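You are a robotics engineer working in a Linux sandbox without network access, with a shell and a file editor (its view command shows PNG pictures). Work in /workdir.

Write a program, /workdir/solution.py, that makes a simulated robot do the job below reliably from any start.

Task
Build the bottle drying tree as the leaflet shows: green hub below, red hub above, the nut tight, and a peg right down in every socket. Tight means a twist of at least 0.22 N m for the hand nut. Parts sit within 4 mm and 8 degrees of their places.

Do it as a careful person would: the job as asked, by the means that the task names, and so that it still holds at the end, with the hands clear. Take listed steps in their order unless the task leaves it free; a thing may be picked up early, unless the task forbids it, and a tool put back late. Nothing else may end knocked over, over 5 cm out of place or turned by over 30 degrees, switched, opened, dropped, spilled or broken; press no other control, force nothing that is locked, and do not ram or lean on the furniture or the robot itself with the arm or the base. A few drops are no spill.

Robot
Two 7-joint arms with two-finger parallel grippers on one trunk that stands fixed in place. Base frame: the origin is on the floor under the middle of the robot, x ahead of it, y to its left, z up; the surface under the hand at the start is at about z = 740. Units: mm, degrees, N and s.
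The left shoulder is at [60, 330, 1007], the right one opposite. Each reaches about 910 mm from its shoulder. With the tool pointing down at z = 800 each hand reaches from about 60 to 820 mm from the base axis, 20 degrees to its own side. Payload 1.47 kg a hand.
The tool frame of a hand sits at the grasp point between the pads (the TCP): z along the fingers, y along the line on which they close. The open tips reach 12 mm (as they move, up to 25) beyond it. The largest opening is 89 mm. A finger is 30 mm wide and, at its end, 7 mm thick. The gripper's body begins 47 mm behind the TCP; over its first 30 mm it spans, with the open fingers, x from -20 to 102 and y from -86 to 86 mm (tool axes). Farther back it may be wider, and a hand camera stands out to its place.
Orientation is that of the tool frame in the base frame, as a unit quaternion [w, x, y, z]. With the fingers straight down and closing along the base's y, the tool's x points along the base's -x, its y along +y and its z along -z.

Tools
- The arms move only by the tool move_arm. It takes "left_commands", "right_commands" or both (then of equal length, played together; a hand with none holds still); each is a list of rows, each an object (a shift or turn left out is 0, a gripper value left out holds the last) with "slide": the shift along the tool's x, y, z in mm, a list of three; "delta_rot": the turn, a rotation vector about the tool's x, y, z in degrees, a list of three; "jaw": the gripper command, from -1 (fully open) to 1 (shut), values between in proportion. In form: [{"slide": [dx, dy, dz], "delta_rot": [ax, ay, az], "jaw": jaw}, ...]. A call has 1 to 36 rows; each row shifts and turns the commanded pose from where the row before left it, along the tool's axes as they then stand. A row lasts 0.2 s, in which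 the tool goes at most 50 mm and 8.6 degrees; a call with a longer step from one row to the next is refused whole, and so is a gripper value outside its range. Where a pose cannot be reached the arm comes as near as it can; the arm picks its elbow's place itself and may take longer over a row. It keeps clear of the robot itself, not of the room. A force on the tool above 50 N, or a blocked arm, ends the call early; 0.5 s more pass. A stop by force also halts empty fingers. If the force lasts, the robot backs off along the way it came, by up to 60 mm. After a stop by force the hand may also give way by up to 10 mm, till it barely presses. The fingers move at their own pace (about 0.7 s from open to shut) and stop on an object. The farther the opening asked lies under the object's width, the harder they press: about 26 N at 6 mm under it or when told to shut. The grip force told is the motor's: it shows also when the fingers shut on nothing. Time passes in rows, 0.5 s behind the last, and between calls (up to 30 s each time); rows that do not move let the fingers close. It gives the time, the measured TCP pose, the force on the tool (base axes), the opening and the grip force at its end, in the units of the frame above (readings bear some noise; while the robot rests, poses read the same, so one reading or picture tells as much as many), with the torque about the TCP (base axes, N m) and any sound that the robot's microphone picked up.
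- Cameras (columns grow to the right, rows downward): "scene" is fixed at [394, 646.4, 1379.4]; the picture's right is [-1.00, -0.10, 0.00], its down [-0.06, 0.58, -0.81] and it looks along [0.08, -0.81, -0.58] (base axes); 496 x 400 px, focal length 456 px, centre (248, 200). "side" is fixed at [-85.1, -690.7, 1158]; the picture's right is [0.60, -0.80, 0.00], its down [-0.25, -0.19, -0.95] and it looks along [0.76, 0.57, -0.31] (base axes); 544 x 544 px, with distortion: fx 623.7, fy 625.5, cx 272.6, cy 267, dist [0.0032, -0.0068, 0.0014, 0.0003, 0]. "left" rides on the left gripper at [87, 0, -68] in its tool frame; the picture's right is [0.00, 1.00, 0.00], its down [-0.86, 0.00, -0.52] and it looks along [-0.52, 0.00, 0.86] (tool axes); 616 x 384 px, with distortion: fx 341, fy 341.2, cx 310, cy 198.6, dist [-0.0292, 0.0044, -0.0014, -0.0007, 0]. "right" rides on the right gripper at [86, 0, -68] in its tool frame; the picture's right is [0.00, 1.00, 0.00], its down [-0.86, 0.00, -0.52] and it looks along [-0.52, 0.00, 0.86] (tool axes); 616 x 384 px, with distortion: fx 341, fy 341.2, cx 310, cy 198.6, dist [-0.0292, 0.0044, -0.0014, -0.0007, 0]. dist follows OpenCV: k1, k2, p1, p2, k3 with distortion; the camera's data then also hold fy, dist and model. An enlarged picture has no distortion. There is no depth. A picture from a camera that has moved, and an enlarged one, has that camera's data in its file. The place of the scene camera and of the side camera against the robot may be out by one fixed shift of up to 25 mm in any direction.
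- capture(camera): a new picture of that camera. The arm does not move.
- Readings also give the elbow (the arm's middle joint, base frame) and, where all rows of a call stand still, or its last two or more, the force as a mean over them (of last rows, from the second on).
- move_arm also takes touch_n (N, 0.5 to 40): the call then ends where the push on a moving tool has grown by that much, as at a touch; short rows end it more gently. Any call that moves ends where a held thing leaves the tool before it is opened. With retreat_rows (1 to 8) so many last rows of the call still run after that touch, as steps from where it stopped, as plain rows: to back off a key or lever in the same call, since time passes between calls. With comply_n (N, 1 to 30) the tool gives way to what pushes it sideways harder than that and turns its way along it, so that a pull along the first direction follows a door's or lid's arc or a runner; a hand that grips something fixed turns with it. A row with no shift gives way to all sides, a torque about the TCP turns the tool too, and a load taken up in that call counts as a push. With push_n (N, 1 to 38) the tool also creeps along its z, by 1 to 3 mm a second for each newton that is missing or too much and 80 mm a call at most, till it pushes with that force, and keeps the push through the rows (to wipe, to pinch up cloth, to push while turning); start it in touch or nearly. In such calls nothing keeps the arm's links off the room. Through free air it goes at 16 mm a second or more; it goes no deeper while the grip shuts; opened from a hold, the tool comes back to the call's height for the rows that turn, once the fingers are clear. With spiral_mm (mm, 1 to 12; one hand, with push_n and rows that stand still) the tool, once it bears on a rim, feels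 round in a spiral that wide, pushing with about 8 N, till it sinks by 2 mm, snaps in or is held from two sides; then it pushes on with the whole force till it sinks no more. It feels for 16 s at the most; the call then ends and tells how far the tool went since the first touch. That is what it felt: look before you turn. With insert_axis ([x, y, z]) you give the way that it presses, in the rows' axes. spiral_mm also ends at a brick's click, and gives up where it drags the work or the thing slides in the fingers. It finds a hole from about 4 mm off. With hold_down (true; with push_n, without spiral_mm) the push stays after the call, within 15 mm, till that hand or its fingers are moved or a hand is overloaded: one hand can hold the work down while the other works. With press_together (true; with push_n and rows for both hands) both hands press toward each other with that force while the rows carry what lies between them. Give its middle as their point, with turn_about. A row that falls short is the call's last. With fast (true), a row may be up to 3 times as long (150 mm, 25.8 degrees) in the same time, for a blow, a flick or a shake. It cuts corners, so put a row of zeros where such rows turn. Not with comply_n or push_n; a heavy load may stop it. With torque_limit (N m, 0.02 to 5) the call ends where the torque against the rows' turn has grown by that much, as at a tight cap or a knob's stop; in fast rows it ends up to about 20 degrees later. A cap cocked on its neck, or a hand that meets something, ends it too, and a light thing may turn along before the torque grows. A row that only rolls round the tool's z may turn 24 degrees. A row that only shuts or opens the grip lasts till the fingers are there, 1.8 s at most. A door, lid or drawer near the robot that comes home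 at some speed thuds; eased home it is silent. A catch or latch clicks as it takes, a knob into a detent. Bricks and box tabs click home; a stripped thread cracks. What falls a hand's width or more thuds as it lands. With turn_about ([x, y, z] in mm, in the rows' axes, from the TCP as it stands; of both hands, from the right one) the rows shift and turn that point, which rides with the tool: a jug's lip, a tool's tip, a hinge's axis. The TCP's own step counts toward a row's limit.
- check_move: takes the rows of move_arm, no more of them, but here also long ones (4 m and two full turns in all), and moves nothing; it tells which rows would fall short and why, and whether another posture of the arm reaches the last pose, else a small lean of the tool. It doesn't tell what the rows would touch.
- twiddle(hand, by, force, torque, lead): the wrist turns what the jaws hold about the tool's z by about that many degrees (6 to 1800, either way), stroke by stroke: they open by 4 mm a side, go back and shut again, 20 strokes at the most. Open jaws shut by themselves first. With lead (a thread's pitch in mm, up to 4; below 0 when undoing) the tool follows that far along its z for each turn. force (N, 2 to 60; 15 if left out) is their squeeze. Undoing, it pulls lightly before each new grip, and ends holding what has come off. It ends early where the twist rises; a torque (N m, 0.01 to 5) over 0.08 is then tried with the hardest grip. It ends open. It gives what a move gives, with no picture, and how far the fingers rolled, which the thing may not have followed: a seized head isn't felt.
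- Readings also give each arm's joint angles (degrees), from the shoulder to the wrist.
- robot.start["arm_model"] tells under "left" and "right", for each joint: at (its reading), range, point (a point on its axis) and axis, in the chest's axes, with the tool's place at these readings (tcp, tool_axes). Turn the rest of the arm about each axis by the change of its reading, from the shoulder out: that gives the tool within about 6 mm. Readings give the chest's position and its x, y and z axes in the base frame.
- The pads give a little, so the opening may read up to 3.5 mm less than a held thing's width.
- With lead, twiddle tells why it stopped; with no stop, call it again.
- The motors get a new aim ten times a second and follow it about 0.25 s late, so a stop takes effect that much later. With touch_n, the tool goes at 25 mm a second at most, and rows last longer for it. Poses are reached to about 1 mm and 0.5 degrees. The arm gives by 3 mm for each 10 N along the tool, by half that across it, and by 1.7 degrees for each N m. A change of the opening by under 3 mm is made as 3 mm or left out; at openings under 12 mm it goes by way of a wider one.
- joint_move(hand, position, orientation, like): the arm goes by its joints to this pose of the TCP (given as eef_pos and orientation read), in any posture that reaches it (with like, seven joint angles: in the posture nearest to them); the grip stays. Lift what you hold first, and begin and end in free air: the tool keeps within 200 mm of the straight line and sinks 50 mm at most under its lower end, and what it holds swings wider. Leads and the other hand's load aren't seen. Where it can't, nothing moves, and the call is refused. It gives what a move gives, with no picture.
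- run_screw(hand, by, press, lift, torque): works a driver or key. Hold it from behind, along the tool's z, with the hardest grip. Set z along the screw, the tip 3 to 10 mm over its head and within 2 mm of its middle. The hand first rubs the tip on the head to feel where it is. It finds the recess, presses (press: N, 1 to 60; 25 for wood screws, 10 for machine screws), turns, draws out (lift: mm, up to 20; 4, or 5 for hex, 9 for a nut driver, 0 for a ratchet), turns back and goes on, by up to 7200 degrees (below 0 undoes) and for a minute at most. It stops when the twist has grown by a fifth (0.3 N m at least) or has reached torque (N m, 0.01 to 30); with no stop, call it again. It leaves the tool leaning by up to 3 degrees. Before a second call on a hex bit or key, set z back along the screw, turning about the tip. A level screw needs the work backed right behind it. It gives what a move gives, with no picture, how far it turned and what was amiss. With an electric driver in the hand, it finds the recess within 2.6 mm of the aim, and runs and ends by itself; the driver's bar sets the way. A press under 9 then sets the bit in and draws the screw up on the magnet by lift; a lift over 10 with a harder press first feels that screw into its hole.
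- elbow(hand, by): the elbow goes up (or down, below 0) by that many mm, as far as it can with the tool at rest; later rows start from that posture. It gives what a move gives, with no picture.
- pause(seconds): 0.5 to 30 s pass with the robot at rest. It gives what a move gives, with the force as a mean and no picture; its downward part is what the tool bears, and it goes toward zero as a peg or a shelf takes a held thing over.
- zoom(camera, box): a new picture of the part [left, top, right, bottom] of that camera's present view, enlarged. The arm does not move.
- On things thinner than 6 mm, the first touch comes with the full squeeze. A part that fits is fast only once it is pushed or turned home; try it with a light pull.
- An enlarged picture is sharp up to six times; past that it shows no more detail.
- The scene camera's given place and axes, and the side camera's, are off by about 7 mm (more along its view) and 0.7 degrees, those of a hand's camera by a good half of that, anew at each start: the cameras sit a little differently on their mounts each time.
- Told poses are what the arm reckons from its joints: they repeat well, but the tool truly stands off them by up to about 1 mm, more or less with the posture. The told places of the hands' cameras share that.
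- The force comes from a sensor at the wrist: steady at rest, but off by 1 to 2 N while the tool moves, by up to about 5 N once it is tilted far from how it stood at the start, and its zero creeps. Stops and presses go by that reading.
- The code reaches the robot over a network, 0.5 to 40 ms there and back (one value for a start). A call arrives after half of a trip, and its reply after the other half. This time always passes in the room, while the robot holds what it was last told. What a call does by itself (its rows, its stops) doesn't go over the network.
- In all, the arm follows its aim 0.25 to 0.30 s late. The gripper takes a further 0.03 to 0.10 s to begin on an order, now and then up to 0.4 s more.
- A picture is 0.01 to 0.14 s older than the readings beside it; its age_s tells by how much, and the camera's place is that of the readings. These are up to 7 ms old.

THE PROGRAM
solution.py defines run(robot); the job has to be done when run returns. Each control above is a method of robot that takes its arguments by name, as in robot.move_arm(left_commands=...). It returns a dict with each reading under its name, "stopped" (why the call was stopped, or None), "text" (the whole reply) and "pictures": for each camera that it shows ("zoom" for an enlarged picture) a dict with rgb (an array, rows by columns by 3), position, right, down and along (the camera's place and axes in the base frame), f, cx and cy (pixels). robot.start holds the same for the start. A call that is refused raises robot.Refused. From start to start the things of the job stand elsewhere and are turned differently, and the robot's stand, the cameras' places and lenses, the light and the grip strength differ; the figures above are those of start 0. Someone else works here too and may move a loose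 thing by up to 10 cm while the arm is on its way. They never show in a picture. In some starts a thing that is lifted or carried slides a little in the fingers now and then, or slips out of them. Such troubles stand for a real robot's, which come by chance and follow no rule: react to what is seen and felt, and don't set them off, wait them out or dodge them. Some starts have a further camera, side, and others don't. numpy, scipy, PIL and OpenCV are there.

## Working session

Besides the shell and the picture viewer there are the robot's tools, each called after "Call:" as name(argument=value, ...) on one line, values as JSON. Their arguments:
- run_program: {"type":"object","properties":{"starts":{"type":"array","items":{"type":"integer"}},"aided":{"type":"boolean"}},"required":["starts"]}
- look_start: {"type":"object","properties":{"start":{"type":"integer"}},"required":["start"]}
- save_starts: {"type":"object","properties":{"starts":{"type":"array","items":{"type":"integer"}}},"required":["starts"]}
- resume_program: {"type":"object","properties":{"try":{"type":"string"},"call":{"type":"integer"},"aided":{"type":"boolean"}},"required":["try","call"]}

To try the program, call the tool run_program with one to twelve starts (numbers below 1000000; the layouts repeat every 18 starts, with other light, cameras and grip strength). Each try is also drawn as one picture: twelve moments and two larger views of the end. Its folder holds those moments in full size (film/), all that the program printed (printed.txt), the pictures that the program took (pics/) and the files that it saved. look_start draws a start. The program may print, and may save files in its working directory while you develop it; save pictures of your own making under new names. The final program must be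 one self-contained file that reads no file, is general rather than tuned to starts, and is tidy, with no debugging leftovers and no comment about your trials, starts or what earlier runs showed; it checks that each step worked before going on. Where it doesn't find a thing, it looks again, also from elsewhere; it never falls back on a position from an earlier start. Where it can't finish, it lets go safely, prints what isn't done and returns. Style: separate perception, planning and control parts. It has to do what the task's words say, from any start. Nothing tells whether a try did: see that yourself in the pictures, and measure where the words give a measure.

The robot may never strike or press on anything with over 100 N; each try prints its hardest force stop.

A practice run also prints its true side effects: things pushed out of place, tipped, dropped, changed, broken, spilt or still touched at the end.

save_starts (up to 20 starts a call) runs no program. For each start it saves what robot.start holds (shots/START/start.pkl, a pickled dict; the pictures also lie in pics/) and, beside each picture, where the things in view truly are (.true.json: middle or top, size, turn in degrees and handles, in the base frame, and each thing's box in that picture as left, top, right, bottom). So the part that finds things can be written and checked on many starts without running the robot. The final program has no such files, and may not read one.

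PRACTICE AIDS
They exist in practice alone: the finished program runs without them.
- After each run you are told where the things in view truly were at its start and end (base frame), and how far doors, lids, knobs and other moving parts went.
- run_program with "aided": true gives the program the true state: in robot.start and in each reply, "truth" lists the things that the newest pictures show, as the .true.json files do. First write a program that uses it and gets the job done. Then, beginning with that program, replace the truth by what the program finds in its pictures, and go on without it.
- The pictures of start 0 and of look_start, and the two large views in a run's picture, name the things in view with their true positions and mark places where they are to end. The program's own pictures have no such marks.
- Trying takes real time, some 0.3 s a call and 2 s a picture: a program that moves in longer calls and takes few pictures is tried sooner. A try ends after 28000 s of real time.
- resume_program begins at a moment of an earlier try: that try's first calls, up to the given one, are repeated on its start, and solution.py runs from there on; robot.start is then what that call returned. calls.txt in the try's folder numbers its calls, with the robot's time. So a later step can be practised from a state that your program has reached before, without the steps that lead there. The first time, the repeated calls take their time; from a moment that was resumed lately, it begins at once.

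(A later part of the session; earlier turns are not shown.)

```bash
cd /workdir && for r in 62 64 66; do echo == $r; grep -B5 -m1 "SETBACK the .* is not where" runs/022_start$r/log.txt | tr -s ' ' | cut -c1-150; done; echo; grep -B22 -A6 "not found on the table" runs/022_start66/log.txt | tr -s ' ' | cut -c1-150; echo; grep -B6 "SETBACK the peg is not where" runs/022_start{56,62}/log.txt | tr -s ' ' | cut -c14-170; grep -c REFUSED runs/022*/log.txt
```

```text
== 62
[25] fit 6 block sup 0.83 at [ 551.16 -160.68 735.71] yaw -87.3 op 88.8 d [ 8.89 -0.15 -4.29 0.05 0.23 -87.33]
[26] fit 7 red hub sup 0.97 at [437.61 -48.61 737.82] yaw 12.1 op 88.8 d [ 0.81 2.19 -2.18 -0.24 0.36 12.05]
[42] > calibrate left
[45] fit 8 green hub sup 0.94 at [298.16 436.62 735.1 ] yaw 11.7 op 88.8 d [ 5.45 -2.9 -4.9 -0.25 -0.23 -0.06]
[49] fit 9 green hub sup 0.22 at [286.68 424.85 736. ] yaw 19.6 op 88.8 d [ -8.2 -12.07 -4. 0.23 0.23 7.76]
[49] SETBACK the green hub is not where it was
== 64
[63] > solve_mount 
[63] < solve_mount [-1.45 -0.24 -1.64 -0.25 -0.18 -0.3 ] 0.33
[63] > calibrate right
[69] fit 14 red hub sup 0.95 at [ 373.06 -196.48 739.52] yaw 41.9 op 88.8 d [ 0.7 -5. -0.48 0.08 -0.16 0.01]
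[72] fit 15 red hub sup 0.11 at [ 359.64 -195.99 750.39] yaw 39.3 op 88.8 d [-8.96 4.32 10.39 -0.34 -0.33 -2.59]
[72] SETBACK the red hub is not where it was
== 66
[25] fit 7 red hub sup 0.95 at [ 374.73 -253.7 738.38] yaw 38.0 op 88.8 d [ 0.28 0.97 -1.62 -0.15 0.49 38.04]
[26] fit 8 nut sup 0.92 at [ 511.67 -251.2 736.93] yaw -10.4 op 88.8 d [ 3.67 0.8 -3.07 -0.18 -0.4 -10.41]
[42] > calibrate left
[45] fit 9 green hub sup 0.95 at [432.55 137.07 742.86] yaw -37.2 op 88.8 d [-0.61 0.37 2.86 0.15 -0.33 0.02]
[48] fit 10 green hub sup 0.17 at [453.49 122.39 732.6 ] yaw -23.3 op 88.8 d [24.95 1.33 -7.4 0.12 0.4 13.89]
[48] SETBACK the green hub is not where it was

[628] fit 125 post sup 0.97 at [515.43 -73.58 933.03] yaw -9.1 op 88.8 d [1.97 2.43 0.53 0. 0. 2.05]
[630] > plan_relay 
[630] < plan_relay errand(13.93 left red hub[571. -28. 810.] tilt 130 to red hub[380. 70. 740.])
[630] > pick errand(13.93 left red hub[571. -28. 810.] tilt 130 to red hub[380. 70. 740.]) 60.00
[636] fit 126 red hub sup 0.91 at [570.02 -28.57 809.09] yaw 109.0 op 36.7 d [-0.17 -0.62 1.03 -0.03 0.14 0.11]
[639] fit 127 red hub sup 0.85 at [569.94 -28.54 809.31] yaw 109.0 op 36.7 d [ 0.06 -0.08 -0.22 0.03 0. -0.03]
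[642] fit 128 red hub sup 0.81 at [569.91 -28.52 808.95] yaw 109.0 op 36.7 d [ 0.07 -0.06 0.36 0.07 0.1 -0.05]
[644] > set_down left red hub[569. -28. 869.] red hub[380. 70. 740.]
[649] stop: joint_move stopped (left hand): the held thing left the tool; the commanded pose is now the measured one
[649] SOUND heard thud
[649] SETBACK the left arm was stopped: stopped (left hand): the held thing left the tool; the commanded pose is now the measured one
[650] > lose red hub[377. -3. 949.]
[650] > survey 
[650] > lose red hub[377. -3. 949.]
[660] fit 129 block sup 0.97 at [503.25 274.65 740.02] yaw -61.8 op 88.8 d [-4.46 1.54 0.02 0.02 -0.01 0.02]
[661] fit 130 nut sup 0.61 at [521.26 -74.1 740.08] yaw -6.6 op 88.8 d [-14.72 -21.83 0.08 0. -0. 3.53]
[667] fit 131 block sup 0.94 at [ 417.4 -438.21 739.85] yaw 71.8 op 88.8 d [-0.75 1.59 -0.15 -0.01 0. -0. ]
[699] > track_down red hub[377. -3. 949.]
[699] > lose red hub[377. -3. 949.]
[709] tumbled 132 red hub sup 0.96 at [395.11 34.99 754.23] yaw -37.3 op 88.8 axis [-0.14 -0.83 0.53]
[718] tumbled 133 red hub sup 0.79 at [394.71 34.4 754.06] yaw 18.6 op 88.8 axis [-0.14 -0.83 0.53]
[718] > regain red hub[377. -3. 949.] [394.71 34.4 754.06 51.94 -27.13 32.47]
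[720] SETBACK not found on the table: dish
[720] > survey 
[720] > lose red hub[395. 34. 754.]
[726] fit 134 block sup 0.96 at [502.69 274.79 740.01] yaw -61.7 op 88.8 d [-3.66 0.07 0.01 0.02 -0. 0.05]
[727] fit 135 nut sup 0.43 at [521.77 -72.42 740.05] yaw -3.0 op 88.8 d [-15.73 -19.16 0.05 0. -0. 3.57]
[733] fit 136 dish sup 0.76 at [512.63 -76.46 739.22] yaw -9.1 op 88.8 d [ 0.21 -0.8 -0.78 -0.02 0. 0. ]
[734] fit 137 block sup 0.93 at [ 416.89 -438.13 739.76] yaw 71.8 op 88.8 d [-0.18 0.55 -0.24 -0.01 0. 0.01]

t56/log.txt-[1334] > inspect green hub[618. 53. 774.]
t56/log.txt-[1344] fit 185 green hub sup 0.92 at [618.39 52.87 773.72] yaw 9.8 op 28.8 d [-0.07 -0.06 -0.12 -0. 0. -0. ]
t56/log.txt-[1348] > pick errand(0.84 left peg[425. 368. 745.] tilt -30 to peg[603. 64. 788.]) 60.00
t56/log.txt-[1353] fit 186 peg sup 0.96 at [425.04 367.75 745.31] yaw 120.2 op 28.8 d [ 0.11 0.13 0.31 -0.27 0.78 -0. ]
t56/log.txt-[1356] fit 187 peg sup 0.91 at [425.05 367.74 745.21] yaw 120.2 op 28.8 d [-0.01 -0.01 -0.1 0.04 -0.23 0. ]
t56/log.txt-[1359] fit 188 peg sup 0.00 at [425.05 367.74 745.21] yaw 120.2 op 28.8 d [0. 0. 0. 0. 0. 0.]
t56/log.txt:[1359] SETBACK the peg is not where it was

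t62/log.txt-[1129] > inspect green hub[436. 187. 774.]
t62/log.txt-[1138] fit 173 green hub sup 0.90 at [435.55 187.07 773.73] yaw 96.4 op 29.2 d [ 0.38 0.69 0.23 0.01 -0. 0.02]
t62/log.txt-[1142] > pick errand(0.94 right peg[ 513. -187. 745.] tilt -30 to peg[423. 172. 788.]) 60.00
t62/log.txt-[1147] fit 174 peg sup 0.96 at [ 512.75 -187.21 745.01] yaw -87.0 op 28.9 d [ 0. -0.21 0.01 0.58 0.09 0. ]
t62/log.txt-[1150] fit 175 peg sup 1.00 at [ 512.72 -187.22 745.09] yaw -87.0 op 28.9 d [ 0.01 -0.03 0.07 0.01 0.13 0. ]
t62/log.txt-[1153] fit 176 peg sup 0.00 at [ 512.72 -187.22 745.09] yaw -87.0 op 28.9 d [0. 0. 0. 0. 0. 0.]
t62/log.txt:[1153] SETBACK the peg is not where it was
runs/022_start56/log.txt:0
runs/022_start58/log.txt:0
runs/022_start60/log.txt:1
runs/022_start62/log.txt:0
runs/022_start63/log.txt:0
runs/022_start64/log.txt:1
runs/022_start66/log.txt:0
runs/022_start70/log.txt:4
```

```bash
cd /workdir && wc -l src/*.py && cat dev/build.sh && cat src/00_head.py src/10_parts.py src/20_fit.py
```

```text
   209 src/00_head.py
   221 src/10_parts.py
   242 src/20_fit.py
   128 src/30_find.py
    95 src/35_bench.py
   203 src/40_plan.py
   166 src/45_errands.py
   172 src/50_control.py
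   131 src/55_crew.py
   215 src/60_scout.py
   171 src/70_hands.py
   164 src/80_task.py
  2117 total
#!/bin/bash
# build.sh [extra dev files]: concatenates src and the extras into solution.py
cd /workdir; cat src/*.py > solution.py; for f in "$@"; do cat dev/$f >> solution.py; done; python3 -m py_compile solution.py && wc -l solution.py
"""Builds the bottle drying tree: green hub, spacer, red hub, hand nut, then the eight pegs.

Units are mm, degrees and N. Poses are 4 x 4 matrices, in the base frame unless named otherwise.
"""
import itertools
import math
from contextlib import contextmanager, suppress
from dataclasses import dataclass, field

import cv2
import numpy as np
from scipy.optimize import least_squares, linear_sum_assignment
from scipy.spatial.transform import Rotation

# ======================================================================================
# Geometry
# ======================================================================================

X, Y, Z = np.eye(3)


def unit(v):
    v = np.asarray(v, float)
    return v / np.maximum(np.linalg.norm(v, axis=-1, keepdims=True), 1e-12)


def length(v):
    return np.linalg.norm(v, axis=-1)


def frame(axes=np.eye(3), origin=(0, 0, 0)):
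    """Pose(s) from rotation matrices and origins."""
    axes, origin = np.asarray(axes, float), np.asarray(origin, float)
    pose = np.zeros(np.broadcast_shapes(axes.shape[:-2], origin.shape[:-1]) + (4, 4))
    pose[..., :3, :3], pose[..., :3, 3], pose[..., 3, 3] = axes, origin, 1
    return pose


def shift(v):
    return frame(origin=v)


def turn(vector):
    """Pose(s) that turn by rotation vectors."""
    return frame(Rotation.from_rotvec(np.asarray(vector, float), degrees=True).as_matrix())


def spin(axis, angle):
    return turn(np.multiply.outer(angle, axis))


def turn_of(pose):
    return Rotation.from_matrix(pose[..., :3, :3]).as_rotvec(degrees=True)


def nudge(six):
    """Pose(s) from shifts and rotation vectors."""
    return shift(six[..., :3]) @ turn(six[..., 3:])


def inverse(pose):
    back = np.swapaxes(pose[..., :3, :3], -1, -2)
    return frame(back, -(back @ pose[..., :3, 3, None])[..., 0])


def rotate(pose, vectors):
    return np.asarray(vectors, float) @ np.swapaxes(pose[..., :3, :3], -1, -2)


def place(pose, points):
    origin = pose[..., :3, 3]
    return rotate(pose, points) + (origin if np.ndim(points) == 1 else origin[..., None, :])


def frame_along(axis, origin=(0, 0, 0)):
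    """A pose whose z is the axis and whose y is level."""
    z = unit(axis)
    y = unit(np.cross(Z, z)) if abs(z[2]) < 0.9999 else unit(np.cross(z, X))
    return frame(np.array([np.cross(y, z), y, z]).T, origin)


def upright(x, y, z, yaw=0.0):
    return shift([x, y, z]) @ spin(Z, yaw)


def yaw_of(pose):
    return math.degrees(math.atan2(pose[1, 0], pose[0, 0]))


def angle_between(a, b):
    return np.degrees(np.arccos(np.clip(np.sum(unit(a) * unit(b), -1), -1, 1)))


def wrap(angle, period=360.0):
    return (angle + period / 2) % period - period / 2


def grid(*values):
    """All combinations of the values, one flat array for each argument."""
    return [g.ravel() for g in np.meshgrid(*values, indexing="ij")]


def circle(radius, z=0.0, count=48):
    a = np.linspace(0, 2 * np.pi, count, endpoint=False)
    return np.c_[radius * np.cos(a), radius * np.sin(a), np.full(count, z)]


class Rod:
    """A solid cylinder along the z of its pose."""

    def __init__(self, radius, low, high, pose=np.eye(4)):
        self.radius, self.low, self.high, self.pose = radius, low, high, pose

    def hides(self, points, eye, grow):
        back = inverse(self.pose)
        p = place(back, points)
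        d = place(back, eye) - p + 1e-9
        a, b = np.sum(d[:, :2] ** 2, 1), np.sum(p[:, :2] * d[:, :2], 1)
        root = b * b - a * (np.sum(p[:, :2] ** 2, 1) - (self.radius + grow) ** 2)
        half = np.sqrt(np.maximum(root, 0))
        ends = (np.array([[self.low - grow], [self.high + grow]]) - p[:, 2]) / d[:, 2]
        enter = np.maximum(np.maximum((-b - half) / a, ends.min(0)), 0)
        leave = np.minimum(np.minimum((-b + half) / a, ends.max(0)), 1)
        return (root > 0) & (enter < leave)

    def sides(self, eye, count):
        """Points and directions of the two lines that bound the rod as seen from the eye."""
        e = place(inverse(self.pose), eye)
        spread = math.acos(min(1.0, self.radius / max(length(e[:2]), 1e-6)))
        a, z = grid(math.atan2(e[1], e[0]) + np.array([-spread, spread]),
                    np.linspace(self.low + 1, self.high - 1, count))
        points = np.c_[self.radius * np.cos(a), self.radius * np.sin(a), z]
        return place(self.pose, points), np.tile(self.pose[:3, 2], (len(a), 1))


class Box:
    """A solid box between two corners."""

    def __init__(self, low, high):
        self.low, self.high = np.minimum(low, high) * 1.0, np.maximum(low, high) * 1.0

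    def hides(self, points, eye, grow):
        d = eye - points + 1e-9
        a, b = (self.low - grow - points) / d, (self.high + grow - points) / d
        return np.maximum(np.minimum(a, b).max(1), 0) < np.minimum(np.maximum(a, b).min(1), 1)

    def corners(self):
        return np.transpose(grid(*np.transpose([self.low, self.high])))


class Shape:
    """The edges that a thing shows in a picture, and the solids that hide edges.

    A rounded edge is given by the core of its rounding, with a bulge from there to its surface.
    A shoulder is a circle round the z axis that shows only where it stands against the background.
    """

    def __init__(self):
        self.points, self.directions, self.bulges = np.zeros((3, 0, 3))
        self.solids, self.outlined, self.shoulders = [], [], []

    def edge(self, points, directions, bulges=0.0):
        self.points = np.vstack([self.points, points])
        self.bulges = np.vstack([self.bulges, np.broadcast_to(bulges, points.shape)])
        self.directions = np.vstack([self.directions, unit(np.broadcast_to(directions, points.shape))])

    def line(self, a, b, count):
        self.edge(np.linspace(a, b, count + 2)[1:-1], np.subtract(b, a))

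    def curve(self, points, bulges=0.0):
        self.edge(points, np.roll(points, -1, 0) - np.roll(points, 1, 0), bulges)

    def ring(self, radius, z, count=48, pose=np.eye(4)):
        self.curve(place(pose, circle(radius, z, count)))

    def rectangle(self, half_x, half_y, z, count):
        corners = [(half_x, half_y, z), (-half_x, half_y, z), (-half_x, -half_y, z), (half_x, -half_y, z)]
        for i in range(4):
            self.line(corners[i - 1], corners[i], count)

    def rod(self, radius, low, high, count=16, pose=np.eye(4)):
        self.solids.append(Rod(radius, low, high, pose))
        if count:
            self.outlined.append((self.solids[-1], count))

    def box(self, half_x, half_y, low, high, upright_count, top_count):
        self.solids.append(Box([-half_x, -half_y, low], [half_x, half_y, high]))
        self.rectangle(half_x, half_y, high, top_count)
        for x, y in zip(*grid([-half_x, half_x], [-half_y, half_y])):
            self.line((x, y, low), (x, y, high), upright_count)

    def outline(self, eye):
        """Points and directions of all edges, for an eye given in the shape's own frame."""
        across, radii = unit(np.cross(self.directions, eye - self.points)), length(self.bulges)[:, None]
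        reach = np.sum(across * self.bulges, 1, keepdims=True)
        points = self.points + self.bulges + across * (np.clip(math.sqrt(2) * reach, -radii, radii) - reach)
        pieces = [(points, self.directions)] + [rod.sides(eye, n) for rod, n in self.outlined]
        for points in self.shoulders:
            points = points[~self.hides(points, 2 * points - eye, -0.05)]
            pieces.append((points, unit(np.cross(Z, points))))
        return np.vstack([p for p, _ in pieces]), np.vstack([d for _, d in pieces])

    def hides(self, points, eye, grow):
        hidden = np.zeros(len(points), bool)
        for solid in self.solids:
            hidden |= solid.hides(points, eye, grow)
        return hidden


# ======================================================================================
# The parts and the hand. A part's frame sits in the middle of its underside, z up.
# ======================================================================================

TABLE_Z = 740.0
COLLAR_Z, SHOULDER_Z, STUD_Z = 34.0, 192.5, 207.0
HUB_HEIGHT, SPACER_HEIGHT, NUT_HEIGHT, PEG_LENGTH = 60.0, 40.0, 23.0, 120.0
HALF_BORE, HALF_POST, THREAD_PITCH = 6.35, 5.85, 1.25
SOCKET_WIDTH, SOCKET_DEPTH, HOLE_DEPTH = 19.5, 27.0, 25.0
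BLOCK_HOLES = [shift([x, y, 5.0]) for x, y in zip(*grid([-25.0, 25.0], [-40.0, 40.0]))]
SEAT_Z = {"green hub": COLLAR_Z, "spacer": COLLAR_Z + HUB_HEIGHT,
          "red hub": COLLAR_Z + HUB_HEIGHT + SPACER_HEIGHT, "nut": COLLAR_Z + 2 * HUB_HEIGHT + SPACER_HEIGHT}


@dataclass(eq=False)
class Kind:
    """What is known of a kind of part.

    balls (x, y, z, radius) stand for it in collision checks; period is the least turn that leaves it
    looking the same; patch is the colour, radius and height of the patch that it makes seen from above.
    """
    name: str
    shape: Shape
    balls: np.ndarray
    period: float = 360.0
    width: float = 0.0
    height: float = 0.0
    patch: tuple = ()
    mouths: list = field(default_factory=list)


def balls_at(centres, radius):
    return np.c_[np.atleast_2d(centres), np.full(len(np.atleast_2d(centres)), radius)]


def column(radius, low, high, count, pose=np.eye(4)):
    return balls_at(place(pose, np.outer(np.linspace(low, high, count), Z)), radius)


def make_hub(colour, first_socket):
    mouths = [spin(Z, first_socket + 90 * i) @ shift([37.5, 0, 34.5]) @ spin(Y, 42.0) for i in range(4)]
    shape, balls = Shape(), [column(16, 8, 52, 4)]
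    shape.rod(16, 0, HUB_HEIGHT)
    for end in (0, HUB_HEIGHT):
        shape.ring(16, end)
        shape.rectangle(HALF_BORE, HALF_BORE, end, 8)
    for mouth in mouths:
        shape.rod(SOCKET_WIDTH / 2, -30, 0, 10, mouth)
        shape.rod(SOCKET_WIDTH / 2, -36, -29, 0, mouth)
        shape.ring(SOCKET_WIDTH / 2, 0, 24, mouth)
        shape.ring(7.5, 0, 20, mouth)
        balls += [column(10, -22, -8, 3, mouth), balls_at(place(mouth, circle(7.5, -2.5, 6)), 3.5)]
    return Kind(f"{colour} hub", shape, np.vstack(balls), 90, 32.0, HUB_HEIGHT, (colour, 32, 30), mouths)


def make_spacer():
    shape = Shape()
    shape.rod(15, 0, SPACER_HEIGHT, 20)
    for end in (0, SPACER_HEIGHT):
        shape.ring(15, end)
        shape.rectangle(HALF_BORE, HALF_BORE, end, 10)
    return Kind("spacer", shape, column(15.5, 8, 32, 3), 90, 30.0, SPACER_HEIGHT, ("white", 17, 20))


def make_nut():
    shape = Shape()
    lobes = 17.18 + 1.37 * np.cos(6 * np.linspace(0, 2 * np.pi, 96, endpoint=False))
    for z, outward in ((6.33, -1), (19.03, 1)):
        shape.curve(circle(lobes, z, 96), 1.33 * unit(circle(1, outward, 96)))
    for radius, z in ((13, 20.36), (10.4, 0), (4.1, 0)):
        shape.ring(radius, z, 24)
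    for radius, low, high in ((10.4, 0, 6), (16.9, 5.3, 20.06), (12.7, 20, 22.5)):
        shape.rod(radius, low, high, 0)
    for i in range(6):
        shape.rod(4.5, 5.5, 19.86, 0, spin(Z, 60 * i) @ shift([15.2, 0, 0]))
    return Kind("nut", shape, balls_at(circle(8, 12, 6), 12), 60, 39.0, NUT_HEIGHT, ("black", 18, 14))


def make_peg():
    shape = Shape()
    for radius, inset, count in ((5.55, 2.8, 20), (4.75, 1.4, 0), (3.95, 0, 0)):
        shape.rod(radius, inset, PEG_LENGTH - inset, count)
    for end in (0, PEG_LENGTH):
        shape.ring(3.95, end, 24)
        shape.shoulders.append(circle(5.55, abs(end - 2.8), 36))
    return Kind("peg", shape, column(6, 5, PEG_LENGTH - 5, 12), 360, 11.2, PEG_LENGTH, ("tan", 56, 12))


def make_block():
    shape = Shape()
    shape.box(45, 60, 0, 30, 6, 24)
    shape.rectangle(45, 60, 0, 12)
    for hole in BLOCK_HOLES:
        shape.ring(6.7, HOLE_DEPTH, 12, hole)
    centres = np.transpose(grid(np.linspace(-32, 32, 4), np.linspace(-47, 47, 5), [16]))
    return Kind("block", shape, balls_at(centres, 18), 180, 90.0, 30.0, ("wood", 56, 20))


def make_post():
    """Its frame is on the shoulder between the square shank and the threaded stud."""
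    shape, stud = Shape(), STUD_Z - SHOULDER_Z
    shape.box(HALF_POST, HALF_POST, COLLAR_Z - SHOULDER_Z, 0, 70, 8)
    shape.rod(4, 0, stud - 2, 8)
    shape.ring(3, stud, 16)
    return Kind("post", shape, np.vstack([column(8.5, -14, -4, 2), column(4.5, 3.5, stud - 4, 2)]), 90, 12.0)


def make_dish():
    shape = Shape()
    shape.ring(104.3, 30.2, 120)
    shape.ring(100.3, 28.4, 120)
    shape.ring(54, 8.3, 60)
    shape.ring(54, 18.9, 60)
    shape.rod(54, 8.3, 18.9, 0)
    rings = [(101, 26, 72, 6), (96, 12, 36, 9), (72, -11, 24, 20), (45, 9, 24, 11), (28, 4, 10, 16)]
    balls = [balls_at(circle(radius, z, count), size) for radius, z, count, size in rings]
    balls += [column(20, 16, 16, 1), column(8.5, 40, 170, 18)]
    return Kind("dish", shape, np.vstack(balls), 90, 210.0, STUD_Z, ("grey", 102, 26))


LEAFLET_WIDTH, LEAFLET_TOP = 420.0, np.array([139.0, 0, 265.0])


def make_leaflet():
    """Its frame is in the middle of its foot edge; it leans back along x."""
    across, up = grid(np.linspace(-0.5, 0.5, 15), np.linspace(0, 1, 12))
    sheet = np.outer(across, LEAFLET_WIDTH * Y) + np.outer(up, LEAFLET_TOP)
    shape, corner = Shape(), LEAFLET_WIDTH / 2 * Y
    shape.line(-corner + 2 * Z, corner + 2 * Z, 40)
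    for side in (-corner, corner):
        shape.line(side, side + LEAFLET_TOP, 30)
    return Kind("leaflet", shape, balls_at(sheet + [10, 0, -7], 25))


GREEN_HUB, RED_HUB = make_hub("green", 45), make_hub("red", 0)
SPACER, NUT, PEG, BLOCK = make_spacer(), make_nut(), make_peg(), make_block()
DISH, POST, LEAFLET = make_dish(), make_post(), make_leaflet()
COMES_WITH = {DISH: [(POST, shift(SHOULDER_Z * Z))], BLOCK: [(PEG, hole) for hole in BLOCK_HOLES]}


def end_for_end(kind):
    return shift(kind.height * Z) @ spin(Y, 180)


class Thing:
    """A part, and where it is believed to be: in the base frame, or riding on a holder.

    One that is astray may lie any way up, somewhere round that place.
    """

    def __init__(self, kind, local, holder=None):
        self.kind, self.local, self.holder, self.astray = kind, local, holder, False

    @property
    def pose(self):
        return self.local if self.holder is None else self.holder.pose @ self.local

    @property
    def middle(self):
        return place(self.pose, self.kind.height / 2 * Z)

    @property
    def tumbled(self):
        """Whether it lies loose in any other way than upright on the table."""
        return self.holder is None and bool(self.local[2, 2] < 0.998 or self.local[2, 3] > TABLE_Z + 4)

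    def put(self, pose, holder=None):
< truncated lines 394-403 >
...in the seat's frame.
    """

    def __init__(self, kind, local, holder=None, depth=0.0, lie=np.eye(4)):
        super().__init__(kind, local, holder)
        self.depth, self.lie = depth, lie

    def height_of(self, part):
        return (inverse(self.pose) @ part.pose @ inverse(self.lie))[2, 3]

    def tool_for(self, part, height):
        """The tool pose that puts a held part so high over the seat."""
        return self.pose @ shift(height * Z) @ self.lie @ inverse(part.local)


FULL_OPENING = 89.0
FINGERS_DOWN = frame(np.diag([-1.0, 1.0, -1.0]))


def tip_reach(opening):
    """How far the finger tips stand out beyond the TCP."""
    return math.sqrt(53 ** 2 - (opening / 2 - 10) ** 2) - 28


def finger_boxes(opening):
    """Pad, back and knuckle of the finger on the tool's +y side."""
    gap, tip = opening / 2, tip_reach(opening)
    return [Box([-15, gap, tip - 41], [15, gap + 7, tip]), Box([-8.5, gap, tip - 41], [8.5, gap + 14, tip - 10]),
            Box([-14, gap + 1, -47], [14, gap + 17, tip - 38])]


def hand_boxes(opening):
    """The hand's +y half; all but the finger are padded."""
    body = [([-7, opening / 2, -90], [7, 57 + 0.34 * opening, tip_reach(opening) - 52]),
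            ([-23, 0, -80], [32, 52, -47]), ([-38, 0, -185], [38, 56, -80]), ([-57, 0, -120], [-33, 17, -84]),
            ([74, 0, -101], [110, 14, -66]), ([35, 0, -130], [85, 6, -88])]
    return finger_boxes(opening) + [Box(np.subtract(low, 2), np.add(high, 2)) for low, high in body]


def fingers_shape(opening):
    shape, boxes = Shape(), finger_boxes(opening)
    shape.solids = [Box(box.low * [1, side, 1], box.high * [1, side, 1]) for box in boxes for side in (1, -1)]
    return shape


# ======================================================================================
# Perception: pictures, and fitting the edges of a shape to them
# ======================================================================================

EDGE_SPACING, FAINT_EDGE, CLEAR_EDGE = 1.5, 0.008, 0.02
FAIR_SUPPORT, GOOD_SUPPORT, SURE_SUPPORT = 0.48, 0.6, 0.85


class View:
    """A picture without lens distortion, the pose of its camera, and the (shape, pose) of what blocks its sight."""

    def __init__(self, picture, pose, blockers=()):
        self.pose, self.blockers = pose, list(blockers)
        self.f, self.centre = float(picture["f"]), np.array([picture["cx"], picture["cy"]], float)
        self.rgb = np.asarray(picture["rgb"], np.uint8)
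        self.size = np.array(self.rgb.shape[1::-1])
        if picture.get("dist") is not None:
            ideal = np.array([[self.f, 0, self.centre[0]], [0, self.f, self.centre[1]], [0, 0, 1]])
            lens = ideal.copy()
            lens[1, 1] = picture.get("fy", self.f)
            maps = cv2.initUndistortRectifyMap(lens, np.asarray(picture["dist"], float), None, ideal,
                                               tuple(self.size.tolist()), cv2.CV_32FC1)
            self.rgb = cv2.remap(self.rgb, *maps, cv2.INTER_LINEAR, borderMode=cv2.BORDER_REPLICATE)

    def project(self, points, pose=None):
        """Pixels and depths of points; pose stands in for the camera's own."""
        local = place(inverse(self.pose if pose is None else pose), points)
        depth = np.maximum(local[..., 2], 1.0)
        return self.f * local[..., :2] / depth[..., None] + self.centre, depth

    def contains(self, pixels, margin=0.0):
        return np.all((pixels >= margin) & (pixels <= self.size - 1 - margin), -1)

    def at_depth(self, pixel, depth):
        return place(self.pose, np.r_[(pixel - self.centre) / self.f, 1.0] * depth)

    def on_level(self, pixel, z):
        """Where the ray through the pixel meets the level z."""
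        drop = self.at_depth(pixel, 1.0)[2] - self.pose[2, 3]
        return self.at_depth(pixel, (z - self.pose[2, 3]) / min(drop, -1e-3))

    def bring_out_wood(self):
        """Trades brightness for hue, in which a peg differs from the table and from its own shadow."""
        colour = self.rgb.astype(np.float32) + 15
        hue = np.log(colour) @ np.float32([1, -1.35, 0.35])
        self.rgb = np.dstack([0.3 * colour + 80, np.minimum(300 * (hue - np.median(hue)), 90)])

    def blocked(self, points, grow):
        """Which points lie behind one of the blockers, these grown by so many mm."""
        hidden = np.zeros(len(points), bool)
        for shape, pose in self.blockers:
            hidden |= shape.hides(place(inverse(pose), points), place(inverse(pose), self.pose[:3, 3]), grow)
        return hidden

    def edges_of(self, shape, pose, margin=0.5):
        """The shape's edge points in sight, margin mm inside the picture: points, pixels, normals, px per mm."""
        eye = place(inverse(pose), self.pose[:3, 3])
        points, directions = shape.outline(eye)
        pixels, depth = self.project(place(pose, points))
        along = self.project(place(pose, points + 0.1 * directions))[0] - pixels
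        scale = self.f / np.median(depth)
        seen = self.contains(pixels, margin * scale) & ~shape.hides(points, eye, -0.05)
        seen &= length(along) > 0.012 * self.f / depth
        seen = np.flatnonzero(seen & ~self.blocked(place(pose, points), 0.8))
        seen = seen[np.unique(pixels[seen] // (EDGE_SPACING * scale) @ [1, 1e4], return_index=True)[1]]
        normals = unit(along[:, ::-1] * [1, -1])
        return points[seen], pixels[seen], normals[seen], scale

    def edge_candidates(self, pixels, normals, reach, scale):
        """Offsets (px) and contrasts of the colour edges along each normal, out to reach px on either side."""
        step = max(0.5, reach / 24)
        blur = max(0.8, 0.7 * step, 0.13 * scale)
        image = cv2.GaussianBlur(self.rgb.astype(np.float32), (0, 0), blur)
        offsets = np.arange(-math.ceil(reach / step) - 2, math.ceil(reach / step) + 3) * step
        spots = pixels[:, None] + offsets[None, :, None] * normals[:, None]
        sideways = 2 * blur * (normals[:, ::-1] * [1, -1])[:, None]
        colours = np.mean([cv2.remap(image, (spots + k * sideways).astype(np.float32), None, cv2.INTER_CUBIC,
                                     borderMode=cv2.BORDER_REPLICATE) for k in range(-2, 3)], 0)
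        change = length(colours[:, 2:] - colours[:, :-2]) / (2 * step) * max(1.0, 0.85 * blur)
        contrast = change / (length(colours).mean(1, keepdims=True) + 40)
        before, here, after = contrast[:, :-2], contrast[:, 1:-1], contrast[:, 2:]
        peak = (here > before) & (here >= after) & (here > FAINT_EDGE) & (here > 0.2 * here.max(1, keepdims=True))
        between = 0.5 * (before - after) / np.minimum(before - 2 * here + after, -1e-9)
        return offsets[2:-2] + np.clip(between, -1, 1) * step, peak * here


def clarity(contrast):
    return contrast ** 2 / (contrast ** 2 + CLEAR_EDGE ** 2)


def borne_out(views, shape, pose):
    """Which of the shape's edge points the views bear out; their share is called the pose's support."""
    found = []
    for view in views:
        _, pixels, normals, scale = view.edges_of(shape, pose)
        if len(pixels) >= 12:
            tolerance = max(1.0, 0.3 * scale)
            places, contrasts = view.edge_candidates(pixels, normals, 4 * tolerance, scale)
            on_edge = (contrasts * (np.abs(places) < tolerance)).max(1)
            found += list(on_edge > np.minimum(0.9 * contrasts.max(1), CLEAR_EDGE))
    return np.array(found or [False])


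class Guess:
    """A pose, and how far it may be off along and about the axes of a pivot (a pose in the thing's frame).

    A change is six such amounts.
    """

    def __init__(self, pose, span, pivot=np.eye(4)):
        self.pose, self.span, self.pivot = pose, np.asarray(span, float), pivot

    def after(self, change):
        return self.pose @ self.pivot @ nudge(change) @ inverse(self.pivot)

    def slopes(self, view, points, change):
        """The pixels of the thing's points, and how they move with each of the six amounts."""
        pixels = view.project(place(self.after(change + 0.01 * np.eye(7, 6)), points))[0]
        return pixels[6], (pixels[:6] - pixels[6]) / 0.01

    def shifted_to(self, view, point, pixel, change):
        """The change, with the likeliest shift added that brings the thing's point to that pixel."""
        now, slopes = self.slopes(view, point, change)
        gain = self.span[:3, None] ** 2 * slopes[:3]
        return change + np.r_[gain @ np.linalg.solve(slopes[:3].T @ gain + 9 * np.eye(2), pixel - now), 0, 0, 0]


def fit_shape(views, shape, guess, change, reach):
    """Goes on from the change, which may be reach mm off, until the shape's edges lie on those in the views."""
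    firmness = (2 / guess.span) ** 2

    def clues(view, reach):
        points, pixels, normals, scale = view.edges_of(shape, guess.after(change))
        if len(points) < 12:
            return None
        window, slopes = max(reach * scale, 3.0), np.sum(guess.slopes(view, points, change)[1] * normals, 2).T
        return (slopes, window) + view.edge_candidates(pixels, normals, window, scale)

    reaches = [reach, reach]
    while reaches[-1] > 0.6:
        reaches.append(reaches[-1] / 2)
    for reach in reaches:
        evidence, start = list(filter(None, (clues(view, reach) for view in views))), change
        for narrowing in (0.8, 0.6, 0.45, 0.35, 0.3, 0.3):
            stiffness, pull = np.diag(firmness), -change * firmness
            for slopes, window, places, contrasts in evidence:
                gaps, width = places - (slopes @ (change - start))[:, None], narrowing * window
                belief = clarity(contrasts) * np.exp(-0.5 * (gaps / width) ** 2)
                best = np.arange(len(gaps)), belief.argmax(1)
                weighted = slopes.T * belief[best] / (3 * width) ** 2
                stiffness, pull = stiffness + weighted @ slopes, pull + weighted @ gaps[best]
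            change = change + np.linalg.solve(stiffness, pull)
    return change


def slide_outlines(view, shape, poses, reach, grain):
    """Slides the outline at each pose over the picture, up to reach mm in steps of grain mm.

    Gives each pose's best score, and the slide (px) that leads to it.
    """
    outlines = [view.edges_of(shape, pose, -reach) for pose in poses]
    shrink = min(1.0, 1 / (grain * outlines[0][3]))
    image = cv2.resize(view.rgb.astype(np.float32), None, fx=shrink, fy=shrink, interpolation=cv2.INTER_AREA)
    image = cv2.GaussianBlur(image, (0, 0), 0.7)
    across, down = (cv2.Sobel(image, cv2.CV_32F, *order) / 8 for order in ((1, 0), (0, 1)))
    change = np.array([length(math.cos(a) * across + math.sin(a) * down) for a in np.arange(12) * np.pi / 12])
    strongest = change.max(0) + 1e-6
    evidence = (change / strongest) ** 8 * clarity(strongest / (length(image) + 40))
    steps = math.ceil(reach * outlines[0][3] * shrink)
    pad = 2 * steps + 2
    evidence = np.pad(evidence, ((0, 0), (pad, pad), (pad, pad)), constant_values=0.2)
    windows = np.lib.stride_tricks.sliding_window_view(evidence, (2 * steps + 1,) * 2, (1, 2))
    scores, slides = np.zeros(len(poses)), np.zeros((len(poses), 2))
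    for i, (_, pixels, normals, _) in enumerate(outlines):
        if len(pixels) >= 12:
            corner = np.rint((pixels + 0.5) * shrink - 0.5).astype(int) + pad - steps
            corner = np.clip(corner, 0, np.array(windows.shape[2:0:-1]) - 1)
            slant = np.rint(np.arctan2(normals[:, 1], normals[:, 0]) * 12 / np.pi).astype(int) % 12
            total = windows[slant, corner[:, 1], corner[:, 0]].sum(0) / (len(pixels) + 30)
            scores[i], slides[i] = total.max(), np.unravel_index(total.argmax(), total.shape)[::-1]
    return scores, (slides - steps) / shrink


def locate(views, shape, guess, grain=1.0):
    """The pose within the guess's span that the views bear out best, and its support."""
    view, middle, random = views[0], shape.points.mean(0), np.random.default_rng(0)

    def fitted(change):
        change = fit_shape(views, shape, guess, change, 2.5 * grain)
        return borne_out(views, shape, guess.after(change)).mean() - 0.02 * np.sum((change / guess.span) ** 2), change

    support, best = fitted(np.zeros(6))
    for share in (1, 0.3, 1, 0.3):
        if support > SURE_SUPPORT:
            break
        centre = best * (share < 1)
        pixel = guess.slopes(view, middle, centre)[0]
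        changes = [guess.shifted_to(view, middle, pixel, centre + share * guess.span * random.uniform(-1, 1, 6))
                   for _ in range(80)]
        scores, slides = slide_outlines(view, shape, guess.after(np.array(changes)), share * max(guess.span[:3]), grain)
        fits = [fitted(guess.shifted_to(view, middle, pixel + slides[i], changes[i])) for i in np.argsort(-scores)[:3]]
        support, best = max(fits + [(support, best)], key=lambda fit: fit[0])
    return guess.after(best), support


def guess_held(kind, pose, slide, tip):
    """A part at that pose in the tool's frame, which may have slid, tipped and rolled between the pads."""
    hold, roll = inverse(pose), 0.1 if kind is PEG else min(3 * slide, 30)
    pads = upright(0, 0, place(hold, 10 * Z)[2], yaw_of(hold @ spin(Z, 90)))
    return Guess(pose, [1.5, slide, slide, tip, 1.5, roll], pads)


def locate_held(views, kind, pose):
    """The pose and support of a part between the pads, all in the tool's frame.

    It is taken to have stayed put unless that explains clearly less.
    """
    stayed, slid = (locate(views, kind.shape, guess_held(kind, pose, *play)) for play in ((2, 1.5), (12, 20)))
    explained = [borne_out(views, kind.shape, fit[0]).sum() for fit in (stayed, slid)]
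    return slid if explained[1] > 1.1 * explained[0] else stayed


def locate_tumbled(views, kind, spot, reach):
    """The pose and support of a part that lies any way up, its middle within reach mm of the spot."""
    view, middle = views[0], shift(kind.height / 2 * Z)
    poses = frame(Rotation.from_quat(np.random.default_rng(0).normal(size=(1500, 4))).as_matrix(), spot)
    poses = poses[np.abs(poses[:, 2, 2]) <= (0.7 if kind is PEG else 1)] @ inverse(middle)
    blockers, view.blockers = view.blockers, []
    scores, slides = slide_outlines(view, kind.shape, poses, reach, 1.5)
    view.blockers, (pixel, depth), fits = blockers, view.project(spot), []
    for i in np.argsort(-scores)[:16]:
        pose = shift(view.at_depth(pixel + slides[i], depth) - spot) @ poses[i]
        for count, off in ((1, 4.0), (len(views), 12.0)):
            guess = Guess(pose, [20, 20, 20, 25, 25, 25], middle)
            pose = guess.after(fit_shape(views[:count], kind.shape, guess, np.zeros(6), off))
        body = place(pose, kind.balls[:, :3])
        possible = min(each.blocked(body, 1.0).mean() for each in views) < 0.4
        possible &= len(views) == 1 or body[:, 2].min() > TABLE_Z + 3 * (kind is PEG)
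        fits.append((pose, borne_out(views, kind.shape, pose).mean() * possible))
    return max(fits, key=lambda fit: fit[1])
```

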